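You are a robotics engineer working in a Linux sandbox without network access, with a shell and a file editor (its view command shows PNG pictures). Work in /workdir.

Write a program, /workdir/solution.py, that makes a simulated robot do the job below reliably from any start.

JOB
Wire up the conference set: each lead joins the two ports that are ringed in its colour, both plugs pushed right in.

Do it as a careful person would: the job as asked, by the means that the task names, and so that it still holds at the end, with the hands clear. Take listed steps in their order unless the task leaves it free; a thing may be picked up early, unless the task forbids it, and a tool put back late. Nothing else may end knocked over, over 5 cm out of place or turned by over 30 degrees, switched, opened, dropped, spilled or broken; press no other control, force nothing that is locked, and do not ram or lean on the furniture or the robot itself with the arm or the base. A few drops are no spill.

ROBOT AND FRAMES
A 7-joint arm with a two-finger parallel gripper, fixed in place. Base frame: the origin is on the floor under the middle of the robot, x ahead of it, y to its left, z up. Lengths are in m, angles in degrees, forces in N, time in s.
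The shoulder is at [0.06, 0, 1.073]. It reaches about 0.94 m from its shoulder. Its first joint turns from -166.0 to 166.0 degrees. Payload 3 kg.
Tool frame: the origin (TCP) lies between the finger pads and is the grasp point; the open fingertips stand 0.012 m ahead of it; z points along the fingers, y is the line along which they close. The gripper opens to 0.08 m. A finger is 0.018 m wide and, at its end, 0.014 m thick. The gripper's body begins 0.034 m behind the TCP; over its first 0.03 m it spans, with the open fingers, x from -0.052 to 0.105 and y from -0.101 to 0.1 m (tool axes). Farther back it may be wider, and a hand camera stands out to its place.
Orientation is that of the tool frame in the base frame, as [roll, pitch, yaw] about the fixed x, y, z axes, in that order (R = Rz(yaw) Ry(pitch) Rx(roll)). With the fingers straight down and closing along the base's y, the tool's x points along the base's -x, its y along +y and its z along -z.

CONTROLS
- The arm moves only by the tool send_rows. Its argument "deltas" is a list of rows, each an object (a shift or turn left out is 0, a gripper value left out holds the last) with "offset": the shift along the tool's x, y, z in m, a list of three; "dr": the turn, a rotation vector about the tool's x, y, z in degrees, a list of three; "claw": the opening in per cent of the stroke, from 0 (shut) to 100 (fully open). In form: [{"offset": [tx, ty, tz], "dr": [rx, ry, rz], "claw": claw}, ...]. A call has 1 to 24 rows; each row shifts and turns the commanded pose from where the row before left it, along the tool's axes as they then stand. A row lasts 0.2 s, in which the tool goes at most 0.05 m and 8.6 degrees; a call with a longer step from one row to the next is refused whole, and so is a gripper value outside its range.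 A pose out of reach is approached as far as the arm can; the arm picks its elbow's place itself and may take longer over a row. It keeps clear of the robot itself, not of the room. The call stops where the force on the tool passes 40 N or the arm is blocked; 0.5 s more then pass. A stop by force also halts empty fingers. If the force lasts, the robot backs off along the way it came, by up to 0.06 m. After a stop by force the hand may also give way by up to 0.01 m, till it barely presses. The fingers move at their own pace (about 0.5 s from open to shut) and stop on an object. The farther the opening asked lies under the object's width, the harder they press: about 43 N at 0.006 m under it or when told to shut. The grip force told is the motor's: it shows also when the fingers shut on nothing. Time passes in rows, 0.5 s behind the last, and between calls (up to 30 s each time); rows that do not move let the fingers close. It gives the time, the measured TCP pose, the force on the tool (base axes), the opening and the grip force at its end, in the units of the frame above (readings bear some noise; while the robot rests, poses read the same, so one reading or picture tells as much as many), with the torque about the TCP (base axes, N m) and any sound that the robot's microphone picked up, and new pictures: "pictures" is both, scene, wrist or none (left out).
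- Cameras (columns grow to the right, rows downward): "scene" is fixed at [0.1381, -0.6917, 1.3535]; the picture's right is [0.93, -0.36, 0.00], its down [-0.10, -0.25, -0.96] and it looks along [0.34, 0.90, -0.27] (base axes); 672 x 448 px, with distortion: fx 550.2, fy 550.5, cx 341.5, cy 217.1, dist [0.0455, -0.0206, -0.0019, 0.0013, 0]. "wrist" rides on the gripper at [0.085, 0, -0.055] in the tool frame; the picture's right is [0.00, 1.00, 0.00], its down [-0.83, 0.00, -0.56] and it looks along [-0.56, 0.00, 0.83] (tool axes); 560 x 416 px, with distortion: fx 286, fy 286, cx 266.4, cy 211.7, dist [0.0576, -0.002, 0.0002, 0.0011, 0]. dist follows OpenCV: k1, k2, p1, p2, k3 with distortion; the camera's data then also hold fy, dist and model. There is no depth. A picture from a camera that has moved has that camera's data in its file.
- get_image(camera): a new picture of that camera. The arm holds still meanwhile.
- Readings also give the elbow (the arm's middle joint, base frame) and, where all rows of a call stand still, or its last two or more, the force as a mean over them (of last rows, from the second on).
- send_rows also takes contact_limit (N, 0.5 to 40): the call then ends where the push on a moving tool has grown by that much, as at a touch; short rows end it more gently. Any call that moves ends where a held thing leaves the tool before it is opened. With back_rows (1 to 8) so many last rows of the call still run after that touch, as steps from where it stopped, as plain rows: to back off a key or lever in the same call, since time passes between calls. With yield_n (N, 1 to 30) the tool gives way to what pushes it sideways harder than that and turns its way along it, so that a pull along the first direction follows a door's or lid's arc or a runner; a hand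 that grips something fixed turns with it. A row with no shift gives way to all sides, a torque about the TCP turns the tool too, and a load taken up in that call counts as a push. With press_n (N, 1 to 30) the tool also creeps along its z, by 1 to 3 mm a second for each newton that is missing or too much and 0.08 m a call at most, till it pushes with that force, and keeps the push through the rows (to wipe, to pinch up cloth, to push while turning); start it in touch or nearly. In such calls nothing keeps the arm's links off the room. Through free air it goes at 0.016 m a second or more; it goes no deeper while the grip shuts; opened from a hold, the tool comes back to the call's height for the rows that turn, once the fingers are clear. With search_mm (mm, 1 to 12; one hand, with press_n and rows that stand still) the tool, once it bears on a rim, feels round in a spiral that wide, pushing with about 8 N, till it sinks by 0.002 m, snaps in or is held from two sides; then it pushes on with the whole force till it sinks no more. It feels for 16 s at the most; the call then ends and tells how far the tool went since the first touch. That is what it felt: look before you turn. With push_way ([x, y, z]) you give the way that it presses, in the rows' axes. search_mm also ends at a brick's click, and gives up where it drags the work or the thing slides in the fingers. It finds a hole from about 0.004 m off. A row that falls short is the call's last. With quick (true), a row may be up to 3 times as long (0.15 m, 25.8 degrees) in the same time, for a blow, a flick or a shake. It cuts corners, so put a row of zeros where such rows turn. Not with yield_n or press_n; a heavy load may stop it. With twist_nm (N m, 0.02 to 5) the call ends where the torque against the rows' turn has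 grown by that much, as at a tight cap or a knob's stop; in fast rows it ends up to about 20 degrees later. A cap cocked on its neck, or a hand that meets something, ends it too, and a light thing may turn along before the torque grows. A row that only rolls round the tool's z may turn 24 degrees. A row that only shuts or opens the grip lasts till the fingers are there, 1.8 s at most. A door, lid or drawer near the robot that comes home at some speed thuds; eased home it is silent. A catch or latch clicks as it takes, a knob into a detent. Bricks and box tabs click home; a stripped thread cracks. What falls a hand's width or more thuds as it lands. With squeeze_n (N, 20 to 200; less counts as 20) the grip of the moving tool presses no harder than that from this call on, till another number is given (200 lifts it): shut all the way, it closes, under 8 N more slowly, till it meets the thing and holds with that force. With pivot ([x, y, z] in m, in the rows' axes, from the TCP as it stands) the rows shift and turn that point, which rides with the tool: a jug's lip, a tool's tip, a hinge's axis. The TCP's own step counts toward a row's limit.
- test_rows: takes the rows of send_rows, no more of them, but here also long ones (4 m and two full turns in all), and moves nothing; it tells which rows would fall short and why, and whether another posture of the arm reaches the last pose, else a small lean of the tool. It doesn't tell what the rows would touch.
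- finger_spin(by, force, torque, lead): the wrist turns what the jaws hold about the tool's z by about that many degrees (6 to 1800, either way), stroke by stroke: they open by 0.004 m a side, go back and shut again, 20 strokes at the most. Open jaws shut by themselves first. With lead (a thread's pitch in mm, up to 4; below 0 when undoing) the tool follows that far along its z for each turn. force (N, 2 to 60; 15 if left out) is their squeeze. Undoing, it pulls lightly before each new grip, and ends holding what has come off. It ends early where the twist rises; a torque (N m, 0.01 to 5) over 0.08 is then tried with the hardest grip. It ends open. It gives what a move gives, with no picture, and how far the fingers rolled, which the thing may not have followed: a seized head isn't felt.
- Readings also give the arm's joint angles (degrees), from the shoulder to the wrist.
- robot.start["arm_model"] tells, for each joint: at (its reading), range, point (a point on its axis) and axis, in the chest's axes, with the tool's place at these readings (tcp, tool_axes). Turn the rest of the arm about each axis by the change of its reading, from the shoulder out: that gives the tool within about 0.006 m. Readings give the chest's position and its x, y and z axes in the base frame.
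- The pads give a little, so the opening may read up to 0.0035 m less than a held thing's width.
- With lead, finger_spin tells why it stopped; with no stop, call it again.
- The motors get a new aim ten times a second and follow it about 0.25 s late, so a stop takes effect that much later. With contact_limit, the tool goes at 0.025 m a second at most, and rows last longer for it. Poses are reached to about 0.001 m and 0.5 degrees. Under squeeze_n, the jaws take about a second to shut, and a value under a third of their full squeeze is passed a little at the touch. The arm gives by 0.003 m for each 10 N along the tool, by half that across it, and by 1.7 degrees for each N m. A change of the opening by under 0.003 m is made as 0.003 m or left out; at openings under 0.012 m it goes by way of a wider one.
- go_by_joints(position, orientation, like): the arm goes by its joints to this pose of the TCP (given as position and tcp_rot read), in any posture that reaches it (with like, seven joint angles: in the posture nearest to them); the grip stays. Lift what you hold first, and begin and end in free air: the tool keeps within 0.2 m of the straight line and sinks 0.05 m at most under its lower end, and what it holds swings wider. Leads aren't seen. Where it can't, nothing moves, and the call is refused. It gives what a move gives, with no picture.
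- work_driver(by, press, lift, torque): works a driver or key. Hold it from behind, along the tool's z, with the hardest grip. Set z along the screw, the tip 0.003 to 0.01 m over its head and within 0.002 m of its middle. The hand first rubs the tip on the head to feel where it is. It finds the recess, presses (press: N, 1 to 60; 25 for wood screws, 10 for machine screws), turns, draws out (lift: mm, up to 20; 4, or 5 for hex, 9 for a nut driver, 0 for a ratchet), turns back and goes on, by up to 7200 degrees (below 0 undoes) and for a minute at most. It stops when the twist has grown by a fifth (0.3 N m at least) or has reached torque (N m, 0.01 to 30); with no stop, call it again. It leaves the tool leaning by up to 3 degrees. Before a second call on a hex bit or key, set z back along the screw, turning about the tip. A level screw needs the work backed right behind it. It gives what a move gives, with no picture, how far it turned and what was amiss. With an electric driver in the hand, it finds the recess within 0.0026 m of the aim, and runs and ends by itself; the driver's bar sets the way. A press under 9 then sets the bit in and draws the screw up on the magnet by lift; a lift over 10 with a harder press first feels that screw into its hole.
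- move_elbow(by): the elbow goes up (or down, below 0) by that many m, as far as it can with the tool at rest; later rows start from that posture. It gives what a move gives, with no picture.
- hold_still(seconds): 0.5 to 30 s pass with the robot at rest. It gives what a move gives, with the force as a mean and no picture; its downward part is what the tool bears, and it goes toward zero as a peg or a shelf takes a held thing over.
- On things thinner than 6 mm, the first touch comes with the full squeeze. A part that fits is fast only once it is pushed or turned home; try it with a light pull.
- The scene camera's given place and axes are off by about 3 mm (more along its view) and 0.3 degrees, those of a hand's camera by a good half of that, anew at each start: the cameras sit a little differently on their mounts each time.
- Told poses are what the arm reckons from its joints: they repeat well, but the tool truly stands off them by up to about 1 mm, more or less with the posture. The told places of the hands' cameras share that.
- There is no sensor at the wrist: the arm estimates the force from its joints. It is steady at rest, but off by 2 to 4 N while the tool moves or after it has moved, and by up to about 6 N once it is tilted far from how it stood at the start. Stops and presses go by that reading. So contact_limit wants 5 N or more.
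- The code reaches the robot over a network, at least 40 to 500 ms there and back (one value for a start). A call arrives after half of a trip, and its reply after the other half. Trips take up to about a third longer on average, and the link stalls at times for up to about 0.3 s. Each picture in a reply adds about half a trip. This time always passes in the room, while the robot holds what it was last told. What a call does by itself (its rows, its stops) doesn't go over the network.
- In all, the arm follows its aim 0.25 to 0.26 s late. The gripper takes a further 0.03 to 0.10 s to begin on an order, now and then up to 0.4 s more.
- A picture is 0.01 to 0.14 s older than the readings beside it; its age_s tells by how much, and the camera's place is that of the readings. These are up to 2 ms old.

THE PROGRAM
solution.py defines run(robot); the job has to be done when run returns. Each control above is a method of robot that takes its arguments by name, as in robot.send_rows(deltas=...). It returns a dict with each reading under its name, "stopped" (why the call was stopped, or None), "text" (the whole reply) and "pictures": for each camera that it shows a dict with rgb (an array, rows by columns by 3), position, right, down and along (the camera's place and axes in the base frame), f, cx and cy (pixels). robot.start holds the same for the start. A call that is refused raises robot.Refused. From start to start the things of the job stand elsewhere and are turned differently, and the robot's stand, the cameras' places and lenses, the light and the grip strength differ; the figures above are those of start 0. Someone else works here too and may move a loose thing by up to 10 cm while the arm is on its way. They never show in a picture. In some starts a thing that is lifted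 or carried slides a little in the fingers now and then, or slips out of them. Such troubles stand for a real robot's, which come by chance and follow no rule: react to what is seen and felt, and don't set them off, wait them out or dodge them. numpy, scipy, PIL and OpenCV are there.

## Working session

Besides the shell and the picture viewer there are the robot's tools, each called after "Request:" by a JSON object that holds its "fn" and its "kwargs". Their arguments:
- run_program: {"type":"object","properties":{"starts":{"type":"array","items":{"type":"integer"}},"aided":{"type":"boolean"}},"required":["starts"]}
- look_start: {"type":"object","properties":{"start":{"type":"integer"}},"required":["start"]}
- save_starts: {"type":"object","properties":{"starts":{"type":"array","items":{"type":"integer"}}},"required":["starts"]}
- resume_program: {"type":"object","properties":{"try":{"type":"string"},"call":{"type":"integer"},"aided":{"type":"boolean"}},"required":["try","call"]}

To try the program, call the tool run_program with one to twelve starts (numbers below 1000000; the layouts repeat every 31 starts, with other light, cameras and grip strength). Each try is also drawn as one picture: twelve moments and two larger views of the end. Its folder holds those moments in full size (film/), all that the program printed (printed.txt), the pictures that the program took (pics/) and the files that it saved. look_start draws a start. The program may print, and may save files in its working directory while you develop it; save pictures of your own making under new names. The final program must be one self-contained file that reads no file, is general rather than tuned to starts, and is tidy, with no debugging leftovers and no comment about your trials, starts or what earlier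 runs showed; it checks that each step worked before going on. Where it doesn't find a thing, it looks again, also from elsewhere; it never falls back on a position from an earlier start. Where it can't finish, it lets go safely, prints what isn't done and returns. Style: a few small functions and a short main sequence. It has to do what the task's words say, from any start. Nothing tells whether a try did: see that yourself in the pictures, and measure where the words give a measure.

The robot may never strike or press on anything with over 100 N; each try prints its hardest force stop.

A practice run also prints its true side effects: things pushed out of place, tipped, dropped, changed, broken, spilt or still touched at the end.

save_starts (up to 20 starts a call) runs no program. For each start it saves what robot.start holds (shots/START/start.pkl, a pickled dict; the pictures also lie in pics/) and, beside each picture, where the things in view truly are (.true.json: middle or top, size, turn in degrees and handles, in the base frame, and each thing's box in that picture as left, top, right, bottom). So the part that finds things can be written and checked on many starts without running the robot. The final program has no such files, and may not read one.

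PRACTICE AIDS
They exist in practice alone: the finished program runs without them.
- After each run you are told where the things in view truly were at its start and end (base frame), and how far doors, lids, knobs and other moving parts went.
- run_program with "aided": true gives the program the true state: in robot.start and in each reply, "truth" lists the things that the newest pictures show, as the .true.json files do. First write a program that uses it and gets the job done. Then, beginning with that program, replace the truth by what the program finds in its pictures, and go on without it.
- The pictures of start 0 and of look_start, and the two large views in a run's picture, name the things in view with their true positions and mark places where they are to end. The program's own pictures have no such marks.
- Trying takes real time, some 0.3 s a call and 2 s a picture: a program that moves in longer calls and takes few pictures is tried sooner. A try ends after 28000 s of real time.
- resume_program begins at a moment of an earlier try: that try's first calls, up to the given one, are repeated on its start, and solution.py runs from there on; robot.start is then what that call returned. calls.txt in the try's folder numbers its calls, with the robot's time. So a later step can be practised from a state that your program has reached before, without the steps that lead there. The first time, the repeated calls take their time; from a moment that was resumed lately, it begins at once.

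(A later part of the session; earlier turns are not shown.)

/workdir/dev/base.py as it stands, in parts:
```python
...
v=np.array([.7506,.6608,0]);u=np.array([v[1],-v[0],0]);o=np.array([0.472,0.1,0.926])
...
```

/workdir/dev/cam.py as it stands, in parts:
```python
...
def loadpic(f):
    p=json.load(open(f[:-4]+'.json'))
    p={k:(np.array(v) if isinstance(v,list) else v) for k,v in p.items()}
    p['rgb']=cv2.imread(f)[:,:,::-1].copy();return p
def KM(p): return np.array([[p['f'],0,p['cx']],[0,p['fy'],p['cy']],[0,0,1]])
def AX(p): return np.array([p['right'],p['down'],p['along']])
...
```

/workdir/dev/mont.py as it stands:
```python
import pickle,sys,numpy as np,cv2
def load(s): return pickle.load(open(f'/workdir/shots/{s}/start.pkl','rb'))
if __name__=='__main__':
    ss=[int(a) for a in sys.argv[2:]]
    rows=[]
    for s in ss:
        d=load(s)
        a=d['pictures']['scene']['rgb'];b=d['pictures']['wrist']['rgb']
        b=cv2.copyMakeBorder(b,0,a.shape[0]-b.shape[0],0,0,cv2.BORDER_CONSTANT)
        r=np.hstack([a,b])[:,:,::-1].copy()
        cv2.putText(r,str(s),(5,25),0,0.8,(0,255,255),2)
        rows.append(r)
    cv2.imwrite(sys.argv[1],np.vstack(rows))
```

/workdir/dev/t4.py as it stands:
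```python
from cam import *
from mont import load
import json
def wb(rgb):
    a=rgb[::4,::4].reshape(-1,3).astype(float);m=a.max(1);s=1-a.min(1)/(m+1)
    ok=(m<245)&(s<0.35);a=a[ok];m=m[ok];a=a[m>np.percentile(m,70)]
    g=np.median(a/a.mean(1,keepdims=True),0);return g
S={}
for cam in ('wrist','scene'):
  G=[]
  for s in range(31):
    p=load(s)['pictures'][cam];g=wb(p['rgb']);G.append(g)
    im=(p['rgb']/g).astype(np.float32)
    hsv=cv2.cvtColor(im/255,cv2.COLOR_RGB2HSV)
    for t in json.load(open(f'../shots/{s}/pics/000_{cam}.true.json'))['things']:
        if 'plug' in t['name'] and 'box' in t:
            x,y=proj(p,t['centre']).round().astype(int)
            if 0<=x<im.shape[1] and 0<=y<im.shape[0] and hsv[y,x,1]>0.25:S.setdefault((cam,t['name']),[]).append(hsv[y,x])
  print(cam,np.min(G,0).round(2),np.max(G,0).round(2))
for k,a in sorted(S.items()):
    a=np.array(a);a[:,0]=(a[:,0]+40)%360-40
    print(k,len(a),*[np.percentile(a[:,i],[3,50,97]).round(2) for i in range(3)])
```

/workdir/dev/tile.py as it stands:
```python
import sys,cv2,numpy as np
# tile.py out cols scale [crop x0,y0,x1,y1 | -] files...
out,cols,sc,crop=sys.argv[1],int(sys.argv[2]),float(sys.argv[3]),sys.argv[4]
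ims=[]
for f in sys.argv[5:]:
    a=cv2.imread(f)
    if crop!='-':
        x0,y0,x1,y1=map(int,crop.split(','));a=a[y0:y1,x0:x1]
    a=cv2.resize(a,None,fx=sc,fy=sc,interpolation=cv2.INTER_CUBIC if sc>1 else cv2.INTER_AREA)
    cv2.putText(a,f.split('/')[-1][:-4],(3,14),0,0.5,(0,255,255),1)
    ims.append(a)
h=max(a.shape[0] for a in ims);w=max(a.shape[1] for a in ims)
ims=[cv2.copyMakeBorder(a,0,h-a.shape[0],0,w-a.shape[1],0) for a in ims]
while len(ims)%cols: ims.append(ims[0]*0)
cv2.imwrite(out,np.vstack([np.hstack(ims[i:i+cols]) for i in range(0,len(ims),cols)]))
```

View /workdir/start0/pics/000_scene.png

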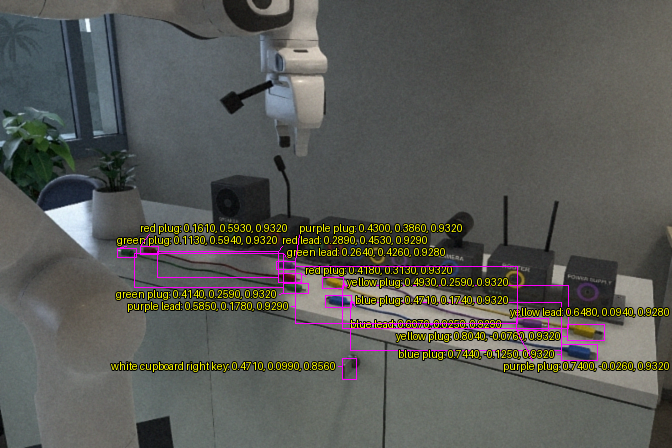

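View /workdir/start0/pics/000_wrist.png

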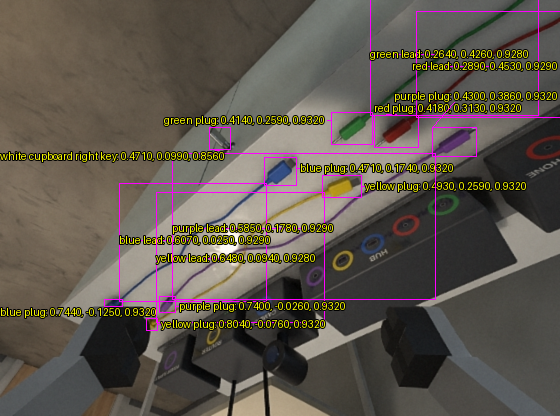

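```bash
cd /workdir; ls dev; python3 -c "
import json
t=json.load(open('shots/0/pics/000_scene.true.json'))
print(t.keys())
for x in t['things']: print(x)
"; python3 -c "
import pickle
d=pickle.load(open('shots/0/start.pkl','rb'))
print(d.keys()); print(d['arm_model']); print(d['text'][:1500])
"
```

```text
base.py
cal0.npy
cam.py
e1.py
e2.py
e3.py
e4.py
e5.py
e6.py
mont.py
mont2.py
stats.py
stats2.py
t1.py
t2.py
t3.py
t4.py
tile.py
tri.py
dict_keys(['time_s', 'things'])
{'name': 'green lead', 'centre': [0.264, 0.426, 0.928], 'corners': [[0.13, 0.575, 0.932], [0.397, 0.277, 0.932], [0.397, 0.277, 0.932], [0.13, 0.575, 0.932]], 'top_z': 0.932, 'box': [134, 253, 283, 287]}
{'name': 'green plug', 'centre': [0.113, 0.594, 0.932], 'size': [0.013, 0.013, 0.054], 'yaw': 42.0, 'tilt': 90, 'foot_top_z': [0.926, 0.939], 'box': [117, 248, 136, 257]}
{'name': 'green plug', 'centre': [0.414, 0.259, 0.932], 'size': [0.013, 0.013, 0.054], 'yaw': -138.0, 'tilt': 90, 'foot_top_z': [0.926, 0.939], 'box': [283, 283, 308, 293]}
{'name': 'blue lead', 'centre': [0.607, 0.025, 0.929], 'corners': [[0.486, 0.158, 0.932], [0.729, -0.108, 0.932], [0.729, -0.108, 0.932], [0.486, 0.158, 0.932]], 'top_z': 0.932, 'box': [350, 302, 561, 350]}
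{'name': 'blue plug', 'centre': [0.471, 0.174, 0.932], 'size': [0.019, 0.013, 0.049], 'yaw': 42.0, 'tilt': 90, 'foot_top_z': [0.926, 0.939], 'box': [325, 295, 351, 307]}
{'name': 'blue plug', 'centre': [0.744, -0.125, 0.932], 'size': [0.019, 0.013, 0.049], 'yaw': -138.0, 'tilt': 90, 'foot_top_z': [0.926, 0.939], 'box': [561, 344, 597, 360]}
{'name': 'red lead', 'centre': [0.289, 0.453, 0.929], 'corners': [[0.178, 0.574, 0.932], [0.401, 0.331, 0.932], [0.401, 0.331, 0.932], [0.178, 0.574, 0.932]], 'top_z': 0.932, 'box': [157, 251, 278, 277]}
{'name': 'red plug', 'centre': [0.161, 0.593, 0.932], 'size': [0.013, 0.013, 0.054], 'yaw': 43.0, 'tilt': 90, 'foot_top_z': [0.926, 0.939], 'box': [140, 246, 158, 254]}
{'name': 'red plug', 'centre': [0.418, 0.313, 0.932], 'size': [0.013, 0.013, 0.054], 'yaw': -137.0, 'tilt': 90, 'foot_top_z': [0.926, 0.939], 'box': [278, 273, 301, 282]}
{'name': 'yellow lead', 'centre': [0.648, 0.094, 0.928], 'corners': [[0.504, 0.237, 0.932], [0.504, 0.237, 0.932], [0.79, -0.056, 0.932], [0.79, -0.056, 0.932]], 'top_z': 0.932, 'box': [342, 285, 568, 328]}
{'name': 'yellow plug', 'centre': [0.493, 0.259, 0.932], 'size': [0.019, 0.013, 0.053], 'yaw': 27.0, 'tilt': 90, 'foot_top_z': [0.926, 0.939], 'box': [322, 277, 343, 288]}
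{'name': 'yellow plug', 'centre': [0.804, -0.076, 0.932], 'size': [0.019, 0.013, 0.053], 'yaw': -147.0, 'tilt': 90, 'foot_top_z': [0.926, 0.939], 'box': [567, 324, 604, 340]}
{'name': 'purple lead', 'centre': [0.585, 0.178, 0.929], 'corners': [[0.446, 0.369, 0.932], [0.722, -0.012, 0.932], [0.722, -0.012, 0.932], [0.446, 0.369, 0.932]], 'top_z': 0.932, 'box': [295, 266, 517, 323]}
{'name': 'purple plug', 'centre': [0.43, 0.386, 0.932], 'size': [0.013, 0.013, 0.05], 'yaw': 42.0, 'tilt': 90, 'foot_top_z': [0.926, 0.939], 'box': [276, 261, 295, 269]}
{'name': 'purple plug', 'centre': [0.74, -0.026, 0.932], 'size': [0.013, 0.013, 0.05], 'yaw': -129.0, 'tilt': 90, 'foot_top_z': [0.926, 0.939], 'box': [516, 318, 548, 330]}
{'name': 'white cupboard right key', 'centre': [0.471, 0.099, 0.856], 'handles': [[0.451, 0.082, 0.85]], 'moves': 'turns', 'axis': [0.75, 0.66, 0.0], 'pivot': [0.472, 0.1, 0.85], 'now': 0.0, 'shut_open': [0.0, 90.0], 'box': [342, 358, 356, 379]}
dict_keys(['stopped', 'text', 'clock', 'position', 'tcp_rot', 'force', 'torque', 'opening', 'grip_force', 'joint angles', 'elbow', 'chest position', 'chest axes', 'pictures', 'arm_model'])
{'at': [20.06, -35.69, 4.19, 129.29, 2.34, 86.25, 23.04], 'range': [[-164.0, 164.0], [-99.0, 99.0], [-164.0, 164.0], [6.0, 174.0], [-164.0, 164.0], [-33.0, 179.0], [-209.0, 119.0]], 'point': [[0.06, 0.0, 0.0], [0.06, 0.0, 0.0], [-0.1132, -0.0632, 0.2566], [-0.0525, -0.0347, 0.3046], [0.3029, 0.1223, 0.3624], [0.3029, 0.1223, 0.3624], [0.384, 0.157, 0.2555]], 'axis': [[0.0, 0.0, 1.0], [-0.343, 0.9394, 0.0], [-0.5481, -0.2001, 0.8121], [-0.3977, 0.9165, -0.0426], [0.9166, 0.3948, -0.0639], [-0.3957, 0.9184, -0.0019], [0.0022, -0.0011, -1.0]], 'slides': [False, False, False, False, False, False, False], 'tcp': [0.3842, 0.1568, 0.1555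], 'tool_axes': [[-1.0, -0.0048, -0.0022], [-0.0048, 1.0, -0.0011], [0.0022, -0.0011, -1.0]]}
clock: 0.0
position: [0.3841, 0.1568, 1.2285]
tcp_rot: [-179.9, 0.1, -179.7]
force: [0.0, 0.0, 0.0]
torque: [0.0, 0.0, 0.0]
opening: 0.0799
grip_force: 0.1
joint angles: [20.1, -35.7, 4.2, 129.3, 2.3, 86.2, 23.0]
elbow: [-0.0519, -0.0351, 1.3781]
chest position: [-0.0001, 0.0001, 1.0731]
chest axes: [[1.0, -0.0002, 0.0], [0.0002, 1.0, 0.0], [0.0, 0.0, 1.0]]
```

```bash
cd /workdir; cat > dev/lay.py <<'E'
import json,numpy as np
TIP=dict(g=.014,r=.014,b=.009,y=.013,p=.010)
def frame(s):
    T=[]
    for cam in('scene','wrist'):
        for x in json.load(open(f'/workdir/shots/{s}/pics/000_{cam}.true.json'))['things']:
            if not any(y['name']==x['name'] and y['centre']==x['centre'] for y in T):T.append(x)
    k=[x for x in T if 'key' in x['name'] and 'right' in x['name']]
    return T,k
if __name__=='__main__':
  for s in range(31):
    T,k=frame(s)
    if not k: print(s,'no key',[x['name'] for x in T if 'plug' not in x['name'] and 'lead' not in x['name']]);continue
    o=np.array(k[0]['pivot']);v=np.array([.7506,.6608,0]);u=np.array([v[1],-v[0],0])
    out=[]
    for c in 'grbyp':
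        P=sorted([x for x in T if x['name'][0]==c and 'plug' in x['name']],key=lambda x:(np.array(x['centre'])-o)@u)
        for x in P:
            p=np.array(x['centre'])-o
            out.append('%s%4d,%3d,%3d'%(c,p@u*1e3,199.5-p@v*1e3,(x['yaw']+90-41.4+180)%360-180))
    print('%2d'%s,np.round(o[:2],2),k[0]['axis'][:2],'|'.join(out))
E
python3 dev/lay.py
```

```text
 0 [0.47 0.1 ] [0.75, 0.66] g-608,142, 90|g-157,137,-89|r-575,107, 91|r-195, 99,-88|b -56,151, 90|b 348,144,-89|y-105, 78, 75|y 351, 66,-98|p-242, 42, 90|p 271, 81,-80
1 no key []
2 no key []
3 no key []
 4 [ 0.58 -0.01] [0.75, 0.66] g-636,142, 87|g-186,161,-92|r-628, 76, 86|r-248, 97,-93|b -64,156, 89|b 340,155,-90|y-109,101, 89|y 358,103,-90|p-245, 34, 85|p 279, 77,-94
 5 [0.58 0.06] [0.75, 0.66] g-556, 57, 81|g-114,133,-90|r-593,108, 90|r-214, 75,-85|b -41,158, 92|b 363,142,-87|y-214, 34, 82|y 250, 94,-97|p-398,127, 83|p 118, 67,-81
6 no key []
 7 [0.47 0.1 ] [0.75, 0.66] g-587,134, 80|g-141,146,-88|r-615,172, 84|r-241,138,-72|b -41,155, 87|b 363,174,-92|y-113, 74, 90|y 355, 68,-89|p-390, 42, 86|p 134, 74,-95
 8 [0.47 0.03] [0.75, 0.66] g-613,162, 92|g-164,138,-87|r-600,122, 92|r-220,103,-87|b -55,152,104|b 336, 50,-71|y-116, 80, 86|y 351,107,-93|p-296, 67, 89|p 227, 68,-92
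 9 [0.54 0.17] [0.75, 0.66] g-577,151, 88|g-127,162,-91|r-596, 76, 82|r-218,124,-97|b -18,148, 89|b 386,150,-90|y-124, 73, 91|y 343, 58,-88|p-421, 28, 87|p 103, 49,-90
10 no key []
11 no key []
12 [0.58 0.06] [0.75, 0.66] g-561,160, 88|g-111,168,-91|r-625, 28, 88|r-245, 35,-91|b -37, 33, 88|b 366, 41,-91|y -84, 85, 90|y 384, 77,-89|p-419, 75, 95|p 100, 18,-75
13 no key []
14 no key []
15 no key []
16 [0.54 0.17] [0.75, 0.66] g-621, 58, 79|g-179,138,-100|r-564, 10, 85|r-184, 14,-86|b -48,171, 90|b 356,168,-89|y -89,106, 88|y 379,121,-91|p-414, 55, 96|p 109, 67,-94
17 no key []
18 no key []
19 [0.54 0.1 ] [0.75, 0.66] g-584,148, 90|g-134,142,-89|r-593, 76, 95|r-215, 38,-84|b -45,156, 90|b 359,154,-89|y-111, 86, 86|y 357,111,-93|p-334, 36, 81|p 189, 33,-88
20 [0.47 0.17] [0.75, 0.66] g-603,153, 87|g-152,170,-92|r-592, -7, 73|r-226, 97,-106|b -57,164, 93|b 347,141,-86|y-121,112, 90|y 347,104,-89|p-354, 40, 89|p 169, 42,-90
21 no key []
22 [0.54 0.17] [0.75, 0.66] g-563,141, 85|g-114,175,-94|r-630, 45, 82|r-253, 92,-97|b -24,154, 87|b 380,171,-92|y -83,106, 95|y 383, 57,-84|p-396, 53, 90|p 128, 51,-89
23 [0.51 0.21] [0.75, 0.66] g-605,174, 92|g-155,155,-87|r-607,104, 92|r-227, 90,-88|b -36,147, 90|b 368,145,-89|y-105, 87, 88|y 363,102,-91|p-483, 38, 89|p  42, 40,-90
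24 no key []
25 no key []
26 no key []
27 no key []
28 no key []
29 no key []
30 no key []
```

```bash
cd /workdir; for r in 005 006 007 008; do echo $r; ls runs/${r}_start0/pics/*wrist.png | xargs -n1 basename | tr '\n' ' '; echo; done; python3 dev/tile.py viz/a.png 4 0.5 - runs/007_start0/pics/*wrist.png
```

```text
005
000_wrist.png 002_wrist.png 004_wrist.png 007_wrist.png 009_wrist.png 011_wrist.png 014_wrist.png 016_wrist.png 019_wrist.png 022_wrist.png 026_wrist.png 028_wrist.png 031_wrist.png 034_wrist.png 037_wrist.png 053_wrist.png 056_wrist.png 058_wrist.png 061_wrist.png 
006
000_wrist.png 002_wrist.png 007_wrist.png 013_wrist.png 018_wrist.png 024_wrist.png 027_wrist.png 032_wrist.png 038_wrist.png 
007
000_wrist.png 010_wrist.png 022_wrist.png 034_wrist.png 037_wrist.png 048_wrist.png 059_wrist.png 072_wrist.png 075_wrist.png 
008
000_wrist.png 027_wrist.png 065_wrist.png 108_wrist.png 120_wrist.png 161_wrist.png 165_wrist.png 
```

View /workdir/viz/a.png

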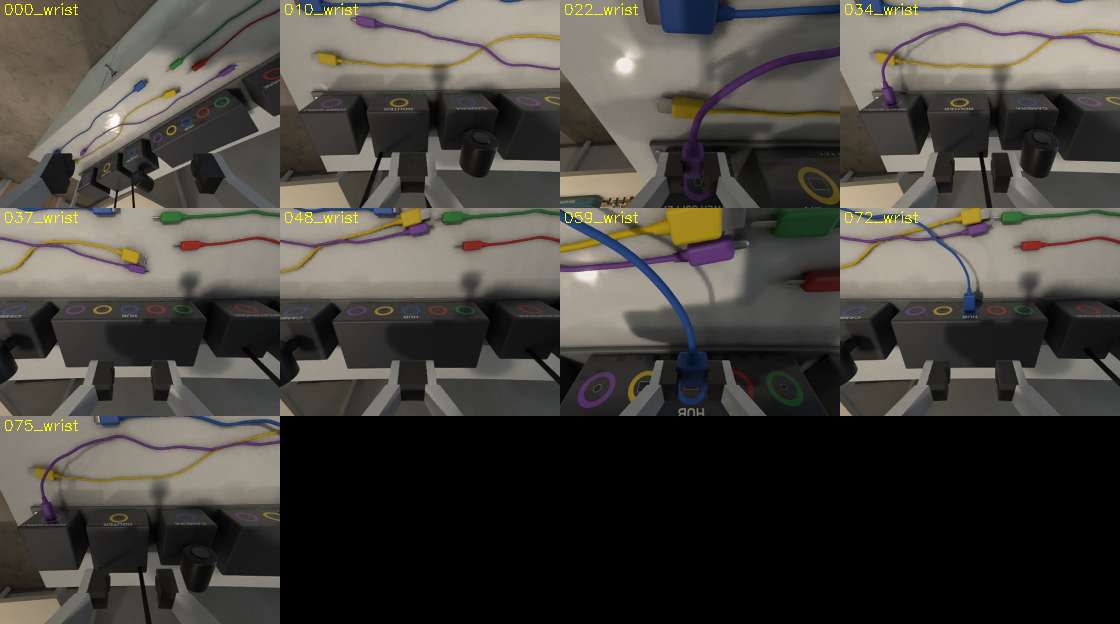

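```bash
cd /workdir; python3 - <<'E'
import cv2,numpy as np
ims=[]
for f in ['runs/007_start0/pics/022_wrist.png','runs/007_start0/pics/059_wrist.png','runs/006_start0/pics/024_wrist.png']:
    a=cv2.imread(f)[250:400,200:330];a=(255*(a/255.)**0.6).astype(np.uint8)
    ims.append(cv2.resize(a,None,fx=3,fy=3,interpolation=cv2.INTER_CUBIC))
cv2.imwrite('viz/a.png',np.hstack(ims))
E
python3 dev/tile.py viz/b.png 4 0.5 - runs/005_start0/pics/0[0-2]*wrist.png
```

```text
(no output)
```

View /workdir/viz/a.png

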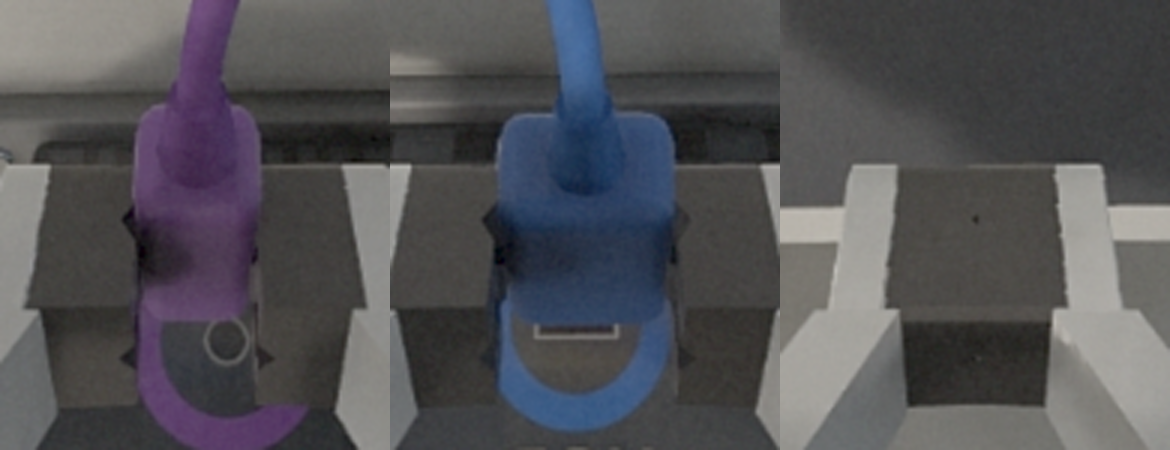

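View /workdir/viz/b.png

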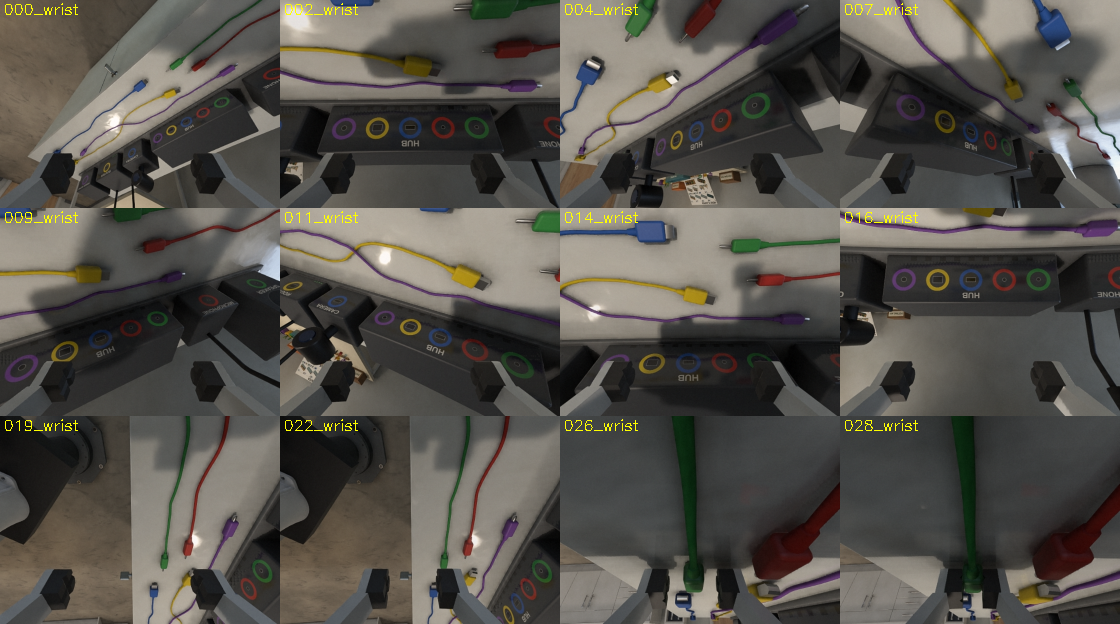

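```bash
cd /workdir; sed -n 1,40p dev/stats2.py; cat > dev/kin.py <<'E'
import numpy as np,pickle
from scipy.spatial.transform import Rotation as Rot
from scipy.optimize import least_squares
from mont import load
def model(s):
    d=load(s);return d['arm_model'],np.array(d['chest position'])
def fk(m,ch,q):
    p=np.array(m['tcp']);R=np.array(m['tool_axes']).T
    for i in range(6,-1,-1):
        Q=Rot.from_rotvec(np.array(m['axis'][i])*np.radians(q[i]-m['at'][i])).as_matrix();c=np.array(m['point'][i])
        p=c+Q@(p-c);R=Q@R
    return p+ch,R
def ik(m,ch,p,R,q0=None):
    lo,hi=np.array(m['range']).T
    q0=np.array(m['at']) if q0 is None else q0
    def res(q):
        a,B=fk(m,ch,q);return np.r_[(a-p)*1e3,np.degrees(Rot.from_matrix(B@R.T).as_rotvec())*5,(q[2])*1e-3]
    s=least_squares(res,q0,bounds=(lo,hi));return s.x,np.linalg.norm(s.fun[:6])
E
cd dev; python3 - <<'E'
from lay import *
from mont import load
for s in range(31):
    T,k=frame(s);d=load(s)
    print(s,d['chest position'],d['arm_model']['point'][1],d['position'],[ (x['name'],x['centre']) for x in T if 'plug' not in x['name'] and 'lead' not in x['name']])
E
```

```text
import json,pickle,numpy as np
for s in range(31):
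    d=pickle.load(open(f'shots/{s}/start.pkl','rb'))
    t=json.load(open(f'shots/{s}/pics/000_scene.true.json'))['things']
    P=[x for x in t if 'plug' in x['name']]
    c=np.array([x['centre'] for x in P])
    r=np.linalg.norm(c-[0.06,0,1.073],axis=1)
    p=d['pictures']
    print(s,len(P),np.round(c.mean(0),3),'yaw',np.median([x['yaw']%180 for x in P]),'reach %.2f %.2f'%(r.min(),r.max()),d['joint angles'][:],p['wrist']['f'],p['scene']['f'],np.round(p['scene']['position'],2), set(tuple(x['size']) for x in P)-{(.013,.013,.054),(.019,.013,.049),(.019,.013,.053),(.013,.013,.05)},set(x['tilt'] for x in P))
0 [-0.0001, 0.0001, 1.0731] [0.06, 0.0, 0.0] [0.3841, 0.1568, 1.2285] [('white cupboard right key', [0.471, 0.099, 0.856])]
1 [-0.0, -0.0, 1.0731] [0.06, 0.0, 0.0] [0.3925, 0.2852, 1.2629] []
2 [0.0001, 0.0001, 1.0728] [0.06, 0.0, 0.0] [0.3511, -0.1459, 1.2771] []
3 [0.0, -0.0001, 1.0731] [0.06, 0.0, 0.0] [0.4546, 0.17, 1.286] []
4 [-0.0001, -0.0, 1.0729] [0.06, 0.0, 0.0] [0.4516, -0.0097, 1.2674] [('white cupboard right key', [0.577, -0.007, 0.856])]
5 [0.0001, 0.0, 1.073] [0.06, 0.0, 0.0] [0.5079, 0.043, 1.2481] [('white cupboard right key', [0.577, 0.064, 0.856])]
6 [0.0, 0.0, 1.0728] [0.06, 0.0, 0.0] [0.4052, 0.3515, 1.3113] []
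7 [0.0, 0.0, 1.0727] [0.06, 0.0, 0.0] [0.2882, 0.2952, 1.2167] [('white cupboard right key', [0.471, 0.099, 0.856])]
8 [-0.0001, 0.0, 1.073] [0.06, 0.0, 0.0] [0.459, -0.0769, 1.2741] [('white cupboard right key', [0.471, 0.028, 0.856])]
9 [0.0, 0.0, 1.073] [0.06, 0.0, 0.0] [0.4177, 0.0291, 1.2399] [('white cupboard right key', [0.541, 0.17, 0.856])]
10 [-0.0001, -0.0, 1.073] [0.06, 0.0, 0.0] [0.3545, 0.4272, 1.2235] []
11 [0.0, -0.0001, 1.0731] [0.06, 0.0, 0.0] [0.3482, 0.1825, 1.2827] []
12 [-0.0, 0.0002, 1.0731] [0.06, 0.0, 0.0] [0.3971, 0.1033, 1.2469] [('white cupboard right key', [0.577, 0.064, 0.856])]
13 [0.0001, -0.0, 1.0731] [0.06, 0.0, 0.0] [0.4775, -0.0382, 1.2908] []
14 [0.0001, -0.0, 1.073] [0.06, 0.0, 0.0] [0.47, 0.1343, 1.2995] []
15 [-0.0001, -0.0001, 1.073] [0.06, 0.0, 0.0] [0.4211, 0.064, 1.3028] []
16 [-0.0001, -0.0, 1.0729] [0.06, 0.0, 0.0] [0.4662, 0.2977, 1.2667] [('white cupboard right key', [0.541, 0.17, 0.856])]
17 [0.0002, 0.0, 1.0731] [0.06, 0.0, 0.0] [0.2259, 0.3684, 1.2226] []
18 [0.0001, -0.0001, 1.0731] [0.06, 0.0, 0.0] [0.3415, 0.3137, 1.2064] []
19 [0.0001, -0.0001, 1.0729] [0.06, 0.0, 0.0] [0.5263, -0.0853, 1.2131] [('white cupboard right key', [0.541, 0.099, 0.856])]
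20 [0.0, 0.0, 1.0731] [0.06, 0.0, 0.0] [0.4528, 0.0671, 1.2261] [('white cupboard right key', [0.471, 0.17, 0.856])]
21 [0.0, -0.0, 1.073] [0.06, 0.0, 0.0] [0.4943, -0.1848, 1.2748] []
22 [0.0, -0.0001, 1.0732] [0.06, 0.0, 0.0] [0.2987, 0.2549, 1.2034] [('white cupboard right key', [0.541, 0.17, 0.856])]
23 [0.0, -0.0001, 1.0729] [0.06, 0.0, 0.0] [0.5369, -0.0092, 1.2217] [('white cupboard right key', [0.506, 0.205, 0.856])]
24 [-0.0001, -0.0002, 1.0731] [0.06, 0.0, 0.0] [0.354, 0.3763, 1.2708] []
25 [0.0001, -0.0002, 1.073] [0.06, 0.0, 0.0] [0.3051, 0.2412, 1.2856] []
26 [-0.0001, -0.0, 1.0731] [0.06, 0.0, 0.0] [0.4044, 0.3127, 1.2653] []
27 [0.0001, -0.0001, 1.0732] [0.06, 0.0, 0.0] [0.0838, 0.3696, 1.2781] []
28 [-0.0, 0.0002, 1.073] [0.06, 0.0, 0.0] [0.4103, -0.0459, 1.2751] []
29 [-0.0001, 0.0002, 1.0729] [0.06, 0.0, 0.0] [0.2294, 0.3751, 1.2801] []
30 [0.0001, 0.0001, 1.073] [0.06, 0.0, 0.0] [0.443, 0.2697, 1.2913] []
```

```bash
cd /workdir/dev; python3 t4.py; python3 - <<'E'
from cam import *
import glob
def wb(rgb):
    a=rgb[::4,::4].reshape(-1,3).astype(float);m=a.max(1);s=1-a.min(1)/(m+1)
    ok=(m<245)&(s<0.35);a=a[ok];m=m[ok];a=a[m>np.percentile(m,70)]
    g=np.median(a/a.mean(1,keepdims=True),0);return g,np.median(m)
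for f in sorted(glob.glob('../runs/005_start0/pics/*wrist.png')):
    g,m=wb(loadpic(f)['rgb']);print(f[-13:],g.round(3),m)
from mont import load
ims=[load(s)['pictures']['wrist']['rgb'][:,:,::-1] for s in range(31)]+[load(0)['pictures']['wrist']['rgb']*0]*4
print(set(i.shape for i in ims))
ims=[cv2.resize(i,(224,166),interpolation=cv2.INTER_AREA) for i in ims]
cv2.imwrite('../viz/a.png',np.vstack([np.hstack(ims[i:i+7]) for i in range(0,35,7)]))
E
```

```text
wrist [0.99 0.99 0.83] [1.15 1.04 1.  ]
scene [0.85 1.   0.86] [1.12 1.04 1.12]
('scene', 'blue plug') 59 [218.14 220.76 224.87] [0.5  0.66 0.74] [0.26 0.46 0.64]
('scene', 'green plug') 55 [121.45 134.55 184.62] [0.29 0.51 0.64] [0.16 0.24 0.47]
('scene', 'purple plug') 58 [262.99 274.29 287.19] [0.33 0.49 0.58] [0.19 0.34 0.56]
('scene', 'red plug') 58 [-22.24  -0.19   6.35] [0.31 0.64 0.77] [0.17 0.29 0.52]
('scene', 'yellow plug') 60 [45.37 48.01 50.8 ] [0.53 0.79 0.91] [0.26 0.58 0.79]
('wrist', 'blue plug') 55 [219.64 221.71 223.87] [0.55 0.63 0.76] [0.32 0.55 0.7 ]
('wrist', 'green plug') 31 [124.3  127.2  136.01] [0.42 0.52 0.63] [0.19 0.43 0.53]
('wrist', 'purple plug') 46 [260.08 271.79 274.18] [0.42 0.5  0.58] [0.23 0.45 0.69]
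('wrist', 'red plug') 26 [0.55 2.64 3.91] [0.6  0.68 0.77] [0.28 0.48 0.67]
('wrist', 'yellow plug') 49 [47.49 49.71 54.06] [0.6  0.74 0.9 ] [0.24 0.66 0.84]
000_wrist.png [1.055 1.012 0.934] 94.0
002_wrist.png [1.059 1.011 0.931] 71.0
004_wrist.png [1.056 1.011 0.933] 81.0
007_wrist.png [1.054 1.01  0.936] 79.0
009_wrist.png [1.051 1.01  0.94 ] 70.0
011_wrist.png [1.057 1.01  0.933] 96.0
014_wrist.png [1.055 1.011 0.935] 105.0
016_wrist.png [1.058 1.012 0.931] 79.0
019_wrist.png [1.05 1.01 0.94] 96.0
022_wrist.png [1.05 1.01 0.94] 91.0
026_wrist.png [1.044 1.008 0.951] 68.0
028_wrist.png [1.042 1.008 0.953] 64.0
031_wrist.png [1.053 1.009 0.937] 88.0
034_wrist.png [1.054 1.011 0.935] 85.0
037_wrist.png [1.059 1.01  0.931] 65.0
053_wrist.png [1.058 1.01  0.933] 57.0
056_wrist.png [1.058 1.01  0.933] 56.0
058_wrist.png [1.057 1.01  0.934] 61.0
061_wrist.png [1.054 1.01  0.936] 74.0
{(416, 560, 3)}
```

View /workdir/viz/a.png

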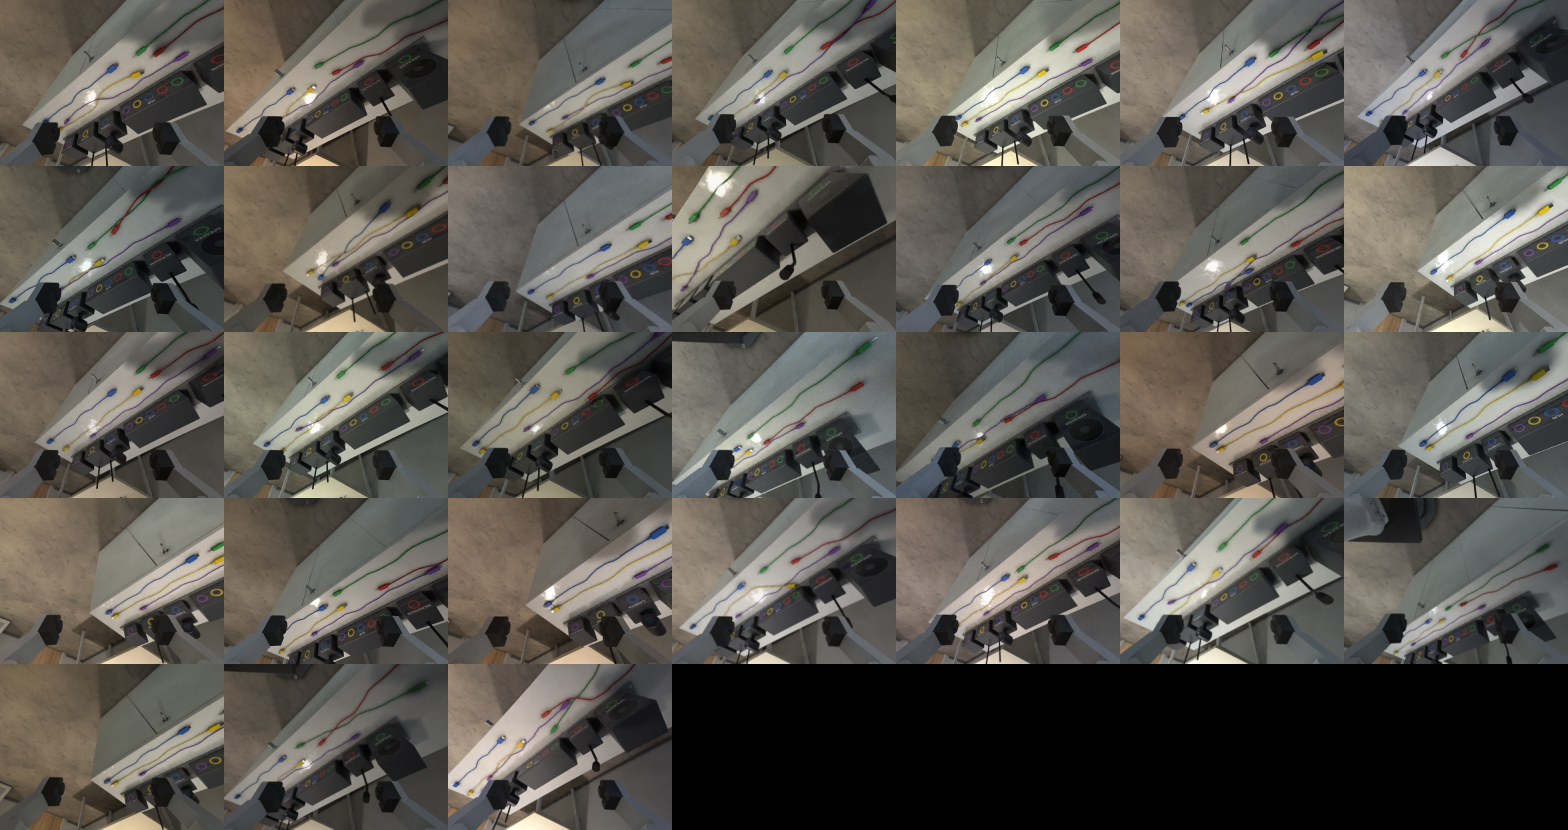

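```bash
cd /workdir/dev; cat > v1.py <<'E'
import numpy as np,cv2
from mont import load
HUES = {'red': 2, 'yellow': 50, 'green': 130, 'blue': 221, 'purple': 272}
SPAN = {'red': 16, 'yellow': 11, 'green': 30, 'blue': 16, 'purple': 24}
def balanced(rgb):
    px = rgb[::4, ::4].reshape(-1, 3).astype(np.float32)
    top = px.max(1)
    grey = (top < 245) & (px.min(1) > 0.65 * top)
    px = px[grey & (top >= np.percentile(top[grey], 70))]
    return rgb.astype(np.float32) / np.median(px / px.mean(1, keepdims=True), 0)
def masks(rgb):
    img=cv2.GaussianBlur(balanced(rgb),(0,0),0.6)
    hue,sat,val=cv2.split(cv2.cvtColor(img,cv2.COLOR_RGB2HSV))
    chroma=sat*val;sat=chroma/(val+10)
    out={}
    for c in HUES:
        own=np.abs((hue-HUES[c]+180)%360-180)<SPAN[c]
        k=np.ones((5,5),np.uint8)
        ch=chroma*own
        core=cv2.dilate(sat*own,k)
        out[c]=own&(core>0.3)&(chroma>6)&((ch>0.5*cv2.dilate(ch,k))|(sat>0.85*core))
    return out
def rings(m):
    out=[]
    cs,hi=cv2.findContours(m.astype(np.uint8),cv2.RETR_CCOMP,cv2.CHAIN_APPROX_NONE)
    for i,k in enumerate(cs):
        if hi[0,i,3]>=0 and len(k)>=16:
            o=cs[hi[0,i,3]];A=cv2.contourArea(o)
            e=cv2.fitEllipse(o);e2=cv2.fitEllipse(k)
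            if 1.3<A/cv2.contourArea(k)<4 and abs(np.pi/4*e[1][0]*e[1][1]/A-1)<0.04 and np.hypot(*np.subtract(e[0],e2[0]))<0.08*e[1][1]: out.append(e)
    return out
COL=dict(red=(0,0,255),yellow=(0,255,255),green=(0,255,0),blue=(255,80,0),purple=(255,0,200))
if __name__=='__main__':
  T=[]
  for s in range(31):
    line=[]
    for cam in ('wrist','scene'):
        rgb=load(s)['pictures'][cam]['rgb'];M=masks(rgb)
        R={c:rings(m) for c,m in M.items()}
        line.append(''.join(c[0]*len(r) for c,r in R.items()))
        if cam=='wrist' and s in (1,8,13,18,24,26):
            im=(rgb[:,:,::-1]*0.6).astype(np.uint8)
            for c,m in M.items(): im[m]=COL[c]
            T.append(im)
    print(s,line,end='; ')
  cv2.imwrite('../viz/a.png',np.vstack([np.hstack(T[:3]),np.hstack(T[3:])]))
E
python3 v1.py
```

```text
0 ['ryygbbp', 'rryyggbbpp']; 1 ['rryb', 'rryygbbpp']; 2 ['ryybbpp', 'rryybb']; 3 ['rrybb', 'rryybbpp']; 4 ['ryygbbp', 'rryybbpp']; 5 ['ryygbbp', 'rryybbp']; 6 ['rrygb', 'rryybbp']; 7 ['rryggb', 'rryyggbbpp']; 8 ['rybbp', 'ryybbp']; 9 ['ryybp', 'rryybbp']; 10 ['', 'rryybbpp']; 11 ['rryyggbb', 'ryybp']; 12 ['rryygbbp', 'rryybbp']; 13 ['yybbpp', 'rryybbpp']; 14 ['rryybbp', 'rryygbbpp']; 15 ['rrybb', 'rryybb']; 16 ['rryb', 'rrygb']; 17 ['rryg', 'ryybbp']; 18 ['rrygb', 'y']; 19 ['ybpp', 'r']; 20 ['yybbp', 'rryyb']; 21 ['ybpp', '']; 22 ['rryybbp', 'ryybbp']; 23 ['bp', 'rrgbb']; 24 ['rry', 'rrygb']; 25 ['rryygbbp', 'rryybbp']; 26 ['rrygb', 'rryybbp']; 27 ['rryg', 'rryybbpp']; 28 ['ypp', '']; 29 ['r', 'rryybbpp']; 30 ['', 'rryygbbp']; 
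```

View /workdir/viz/a.png

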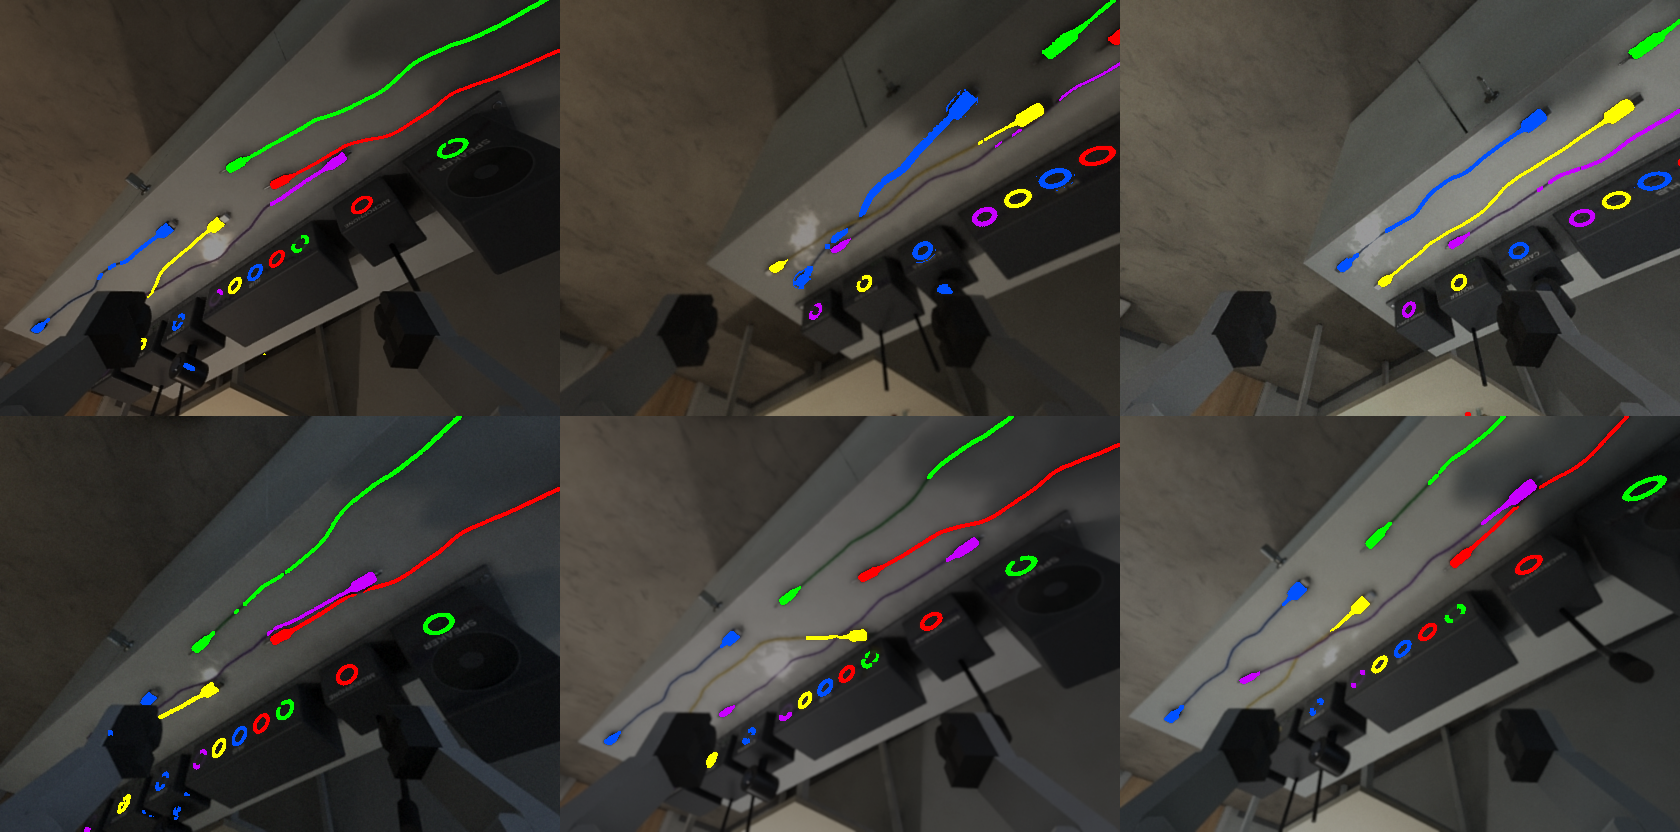

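```bash
cd /workdir/dev; cat > v2.py <<'E'
from v1 import *
from cam import *
from lay import frame
from kin import *
import itertools,pickle
def rough(p):
    out=[]
    for c,m in masks(p['rgb']).items():
        cs,hi=cv2.findContours(m.astype(np.uint8),cv2.RETR_CCOMP,cv2.CHAIN_APPROX_NONE)
        for i,k in enumerate(cs):
            if hi[0,i,3]>=0 and len(k)>=16:
                o=cs[hi[0,i,3]];A=cv2.contourArea(o)
                e=cv2.fitEllipse(o);e2=cv2.fitEllipse(k)
                if 1.3<A/cv2.contourArea(k)<4 and abs(np.pi/4*e[1][0]*e[1][1]/A-1)<0.04 and np.hypot(*np.subtract(e[0],e2[0]))<0.08*e[1][1]:
                    sp=0
                    for q in(k,o):
                        x=cv2.undistortPoints(q.astype(float),KM(p),np.array(p['dist']))[:,0];r=np.c_[x,np.ones(len(x))];r/=np.linalg.norm(r,axis=1)[:,None]
                        mid=r.mean(0);a=np.cross(mid,[0,1,0]);a/=np.linalg.norm(a);b=np.cross(mid,a)
                        sp+=max(cv2.fitEllipse((np.c_[r@a,r@b]*1e3).astype(np.float32))[1])/2e3
                    out.append((c,p['position']+mid@AX(p)*(0.0282/sp),0.0282/sp))
    return out
F={}
for s in range(31):
    d=load(s);R=[]
    for cam,p in d['pictures'].items(): R+=rough({k:(np.array(v) if isinstance(v,list) else v) for k,v in p.items()})
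    P=np.array([r[1] for r in R]);w=1/np.array([r[2] for r in R])**2
    m=np.average(P,0,w);vt=np.linalg.svd(((P-m)*np.sqrt(w)[:,None])[:,:2])[2];n=vt[1]*np.sign(vt[1]@m[:2])
    T,k=frame(s);v=np.array([.7506,.6608,0]);u=np.array([v[1],-v[0],0])
    PU=dict(green=(-.4245,-.1905),red=(-.2995,-.1425),blue=(-.0945,.1055),yellow=(-.0465,.2255),purple=(.0015,.3455))
    best=min(((np.median([min(abs(r[1]@u-o-a) for a in PU[r[0]]) for r in R])+np.mean([min(abs(r[1]@u-o-a) for a in PU[r[0]]) for r in R]),o) for o in np.arange(-.2,.8,.002)))
    o=best[1]*u+(m@v-0.1995)*v;F[s]=o
    print(s,len(R),'yaw %.1f z %.3f'%(np.degrees(np.arctan2(n[1],n[0])),m[2]),o[:2].round(3),k[0]['pivot'][:2] if k else '', 'spread',np.ptp(P@u).round(2),'res',np.abs((P-m)@v).max().round(3))
pickle.dump(F,open('frames.pkl','wb'))
E
python3 v2.py
```

```text
0 17 yaw 41.0 z 0.972 [0.476 0.11 ] [0.472, 0.1] spread 0.82 res 0.048
1 13 yaw 42.0 z 0.965 [0.583 0.077]  spread 0.69 res 0.038
2 13 yaw 42.0 z 0.962 [0.516 0.012]  spread 0.73 res 0.036
3 13 yaw 41.3 z 0.958 [0.582 0.08 ]  spread 0.77 res 0.052
4 15 yaw 42.4 z 0.964 [0.581 0.005] [0.578, -0.006] spread 0.68 res 0.024
5 14 yaw 41.3 z 0.969 [0.582 0.073] [0.578, 0.065] spread 0.71 res 0.047
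6 12 yaw 43.0 z 0.956 [0.551 0.184]  spread 0.77 res 0.062
7 16 yaw 42.8 z 0.968 [0.476 0.107] [0.472, 0.1] spread 0.8 res 0.029
8 11 yaw 40.3 z 0.963 [0.479 0.041] [0.472, 0.029] spread 0.52 res 0.035
9 12 yaw 42.4 z 0.966 [0.547 0.189] [0.542, 0.17] spread 0.73 res 0.034
10 8 yaw 37.4 z 0.960 [0.431 0.113]  spread 0.75 res 0.031
11 13 yaw 42.7 z 0.967 [0.588 0.073]  spread 0.77 res 0.024
12 15 yaw 42.5 z 0.965 [0.586 0.071] [0.578, 0.064] spread 0.69 res 0.056
13 14 yaw 40.7 z 0.965 [0.513 0.145]  spread 0.69 res 0.031
14 16 yaw 41.3 z 0.966 [0.547 0.108]  spread 0.66 res 0.028
15 11 yaw 40.2 z 0.963 [ 0.517 -0.001]  spread 0.63 res 0.081
16 9 yaw 42.6 z 0.965 [0.556 0.169] [0.542, 0.171] spread 0.43 res 0.042
17 10 yaw 42.2 z 0.965 [0.543 0.116]  spread 0.76 res 0.028
18 6 yaw 42.4 z 0.965 [0.586 0.068]  spread 0.63 res 0.006
19 5 yaw 40.8 z 0.969 [0.55  0.103] [0.542, 0.1] spread 0.61 res 0.022
20 10 yaw 41.9 z 0.967 [0.483 0.174] [0.472, 0.17] spread 0.6 res 0.055
21 4 yaw 41.7 z 0.969 [0.583 0.071]  spread 0.4 res 0.005
22 13 yaw 43.0 z 0.968 [0.55  0.178] [0.542, 0.171] spread 0.63 res 0.039
23 7 yaw 40.5 z 0.965 [0.526 0.202] [0.507, 0.206] spread 0.76 res 0.05
24 8 yaw 43.8 z 0.959 [0.563 0.173]  spread 0.41 res 0.017
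25 15 yaw 41.6 z 0.963 [0.479 0.182]  spread 0.72 res 0.043
26 12 yaw 42.1 z 0.960 [0.512 0.145]  spread 0.78 res 0.016
27 12 yaw 41.7 z 0.959 [0.512 0.229]  spread 0.77 res 0.039
28 3 yaw 42.7 z 0.965 [0.51  0.214]  spread 0.4 res 0.007
29 9 yaw 40.9 z 0.966 [0.48 0.11]  spread 0.69 res 0.027
30 8 yaw 38.1 z 0.954 [0.586 0.028]  spread 0.83 res 0.041
```

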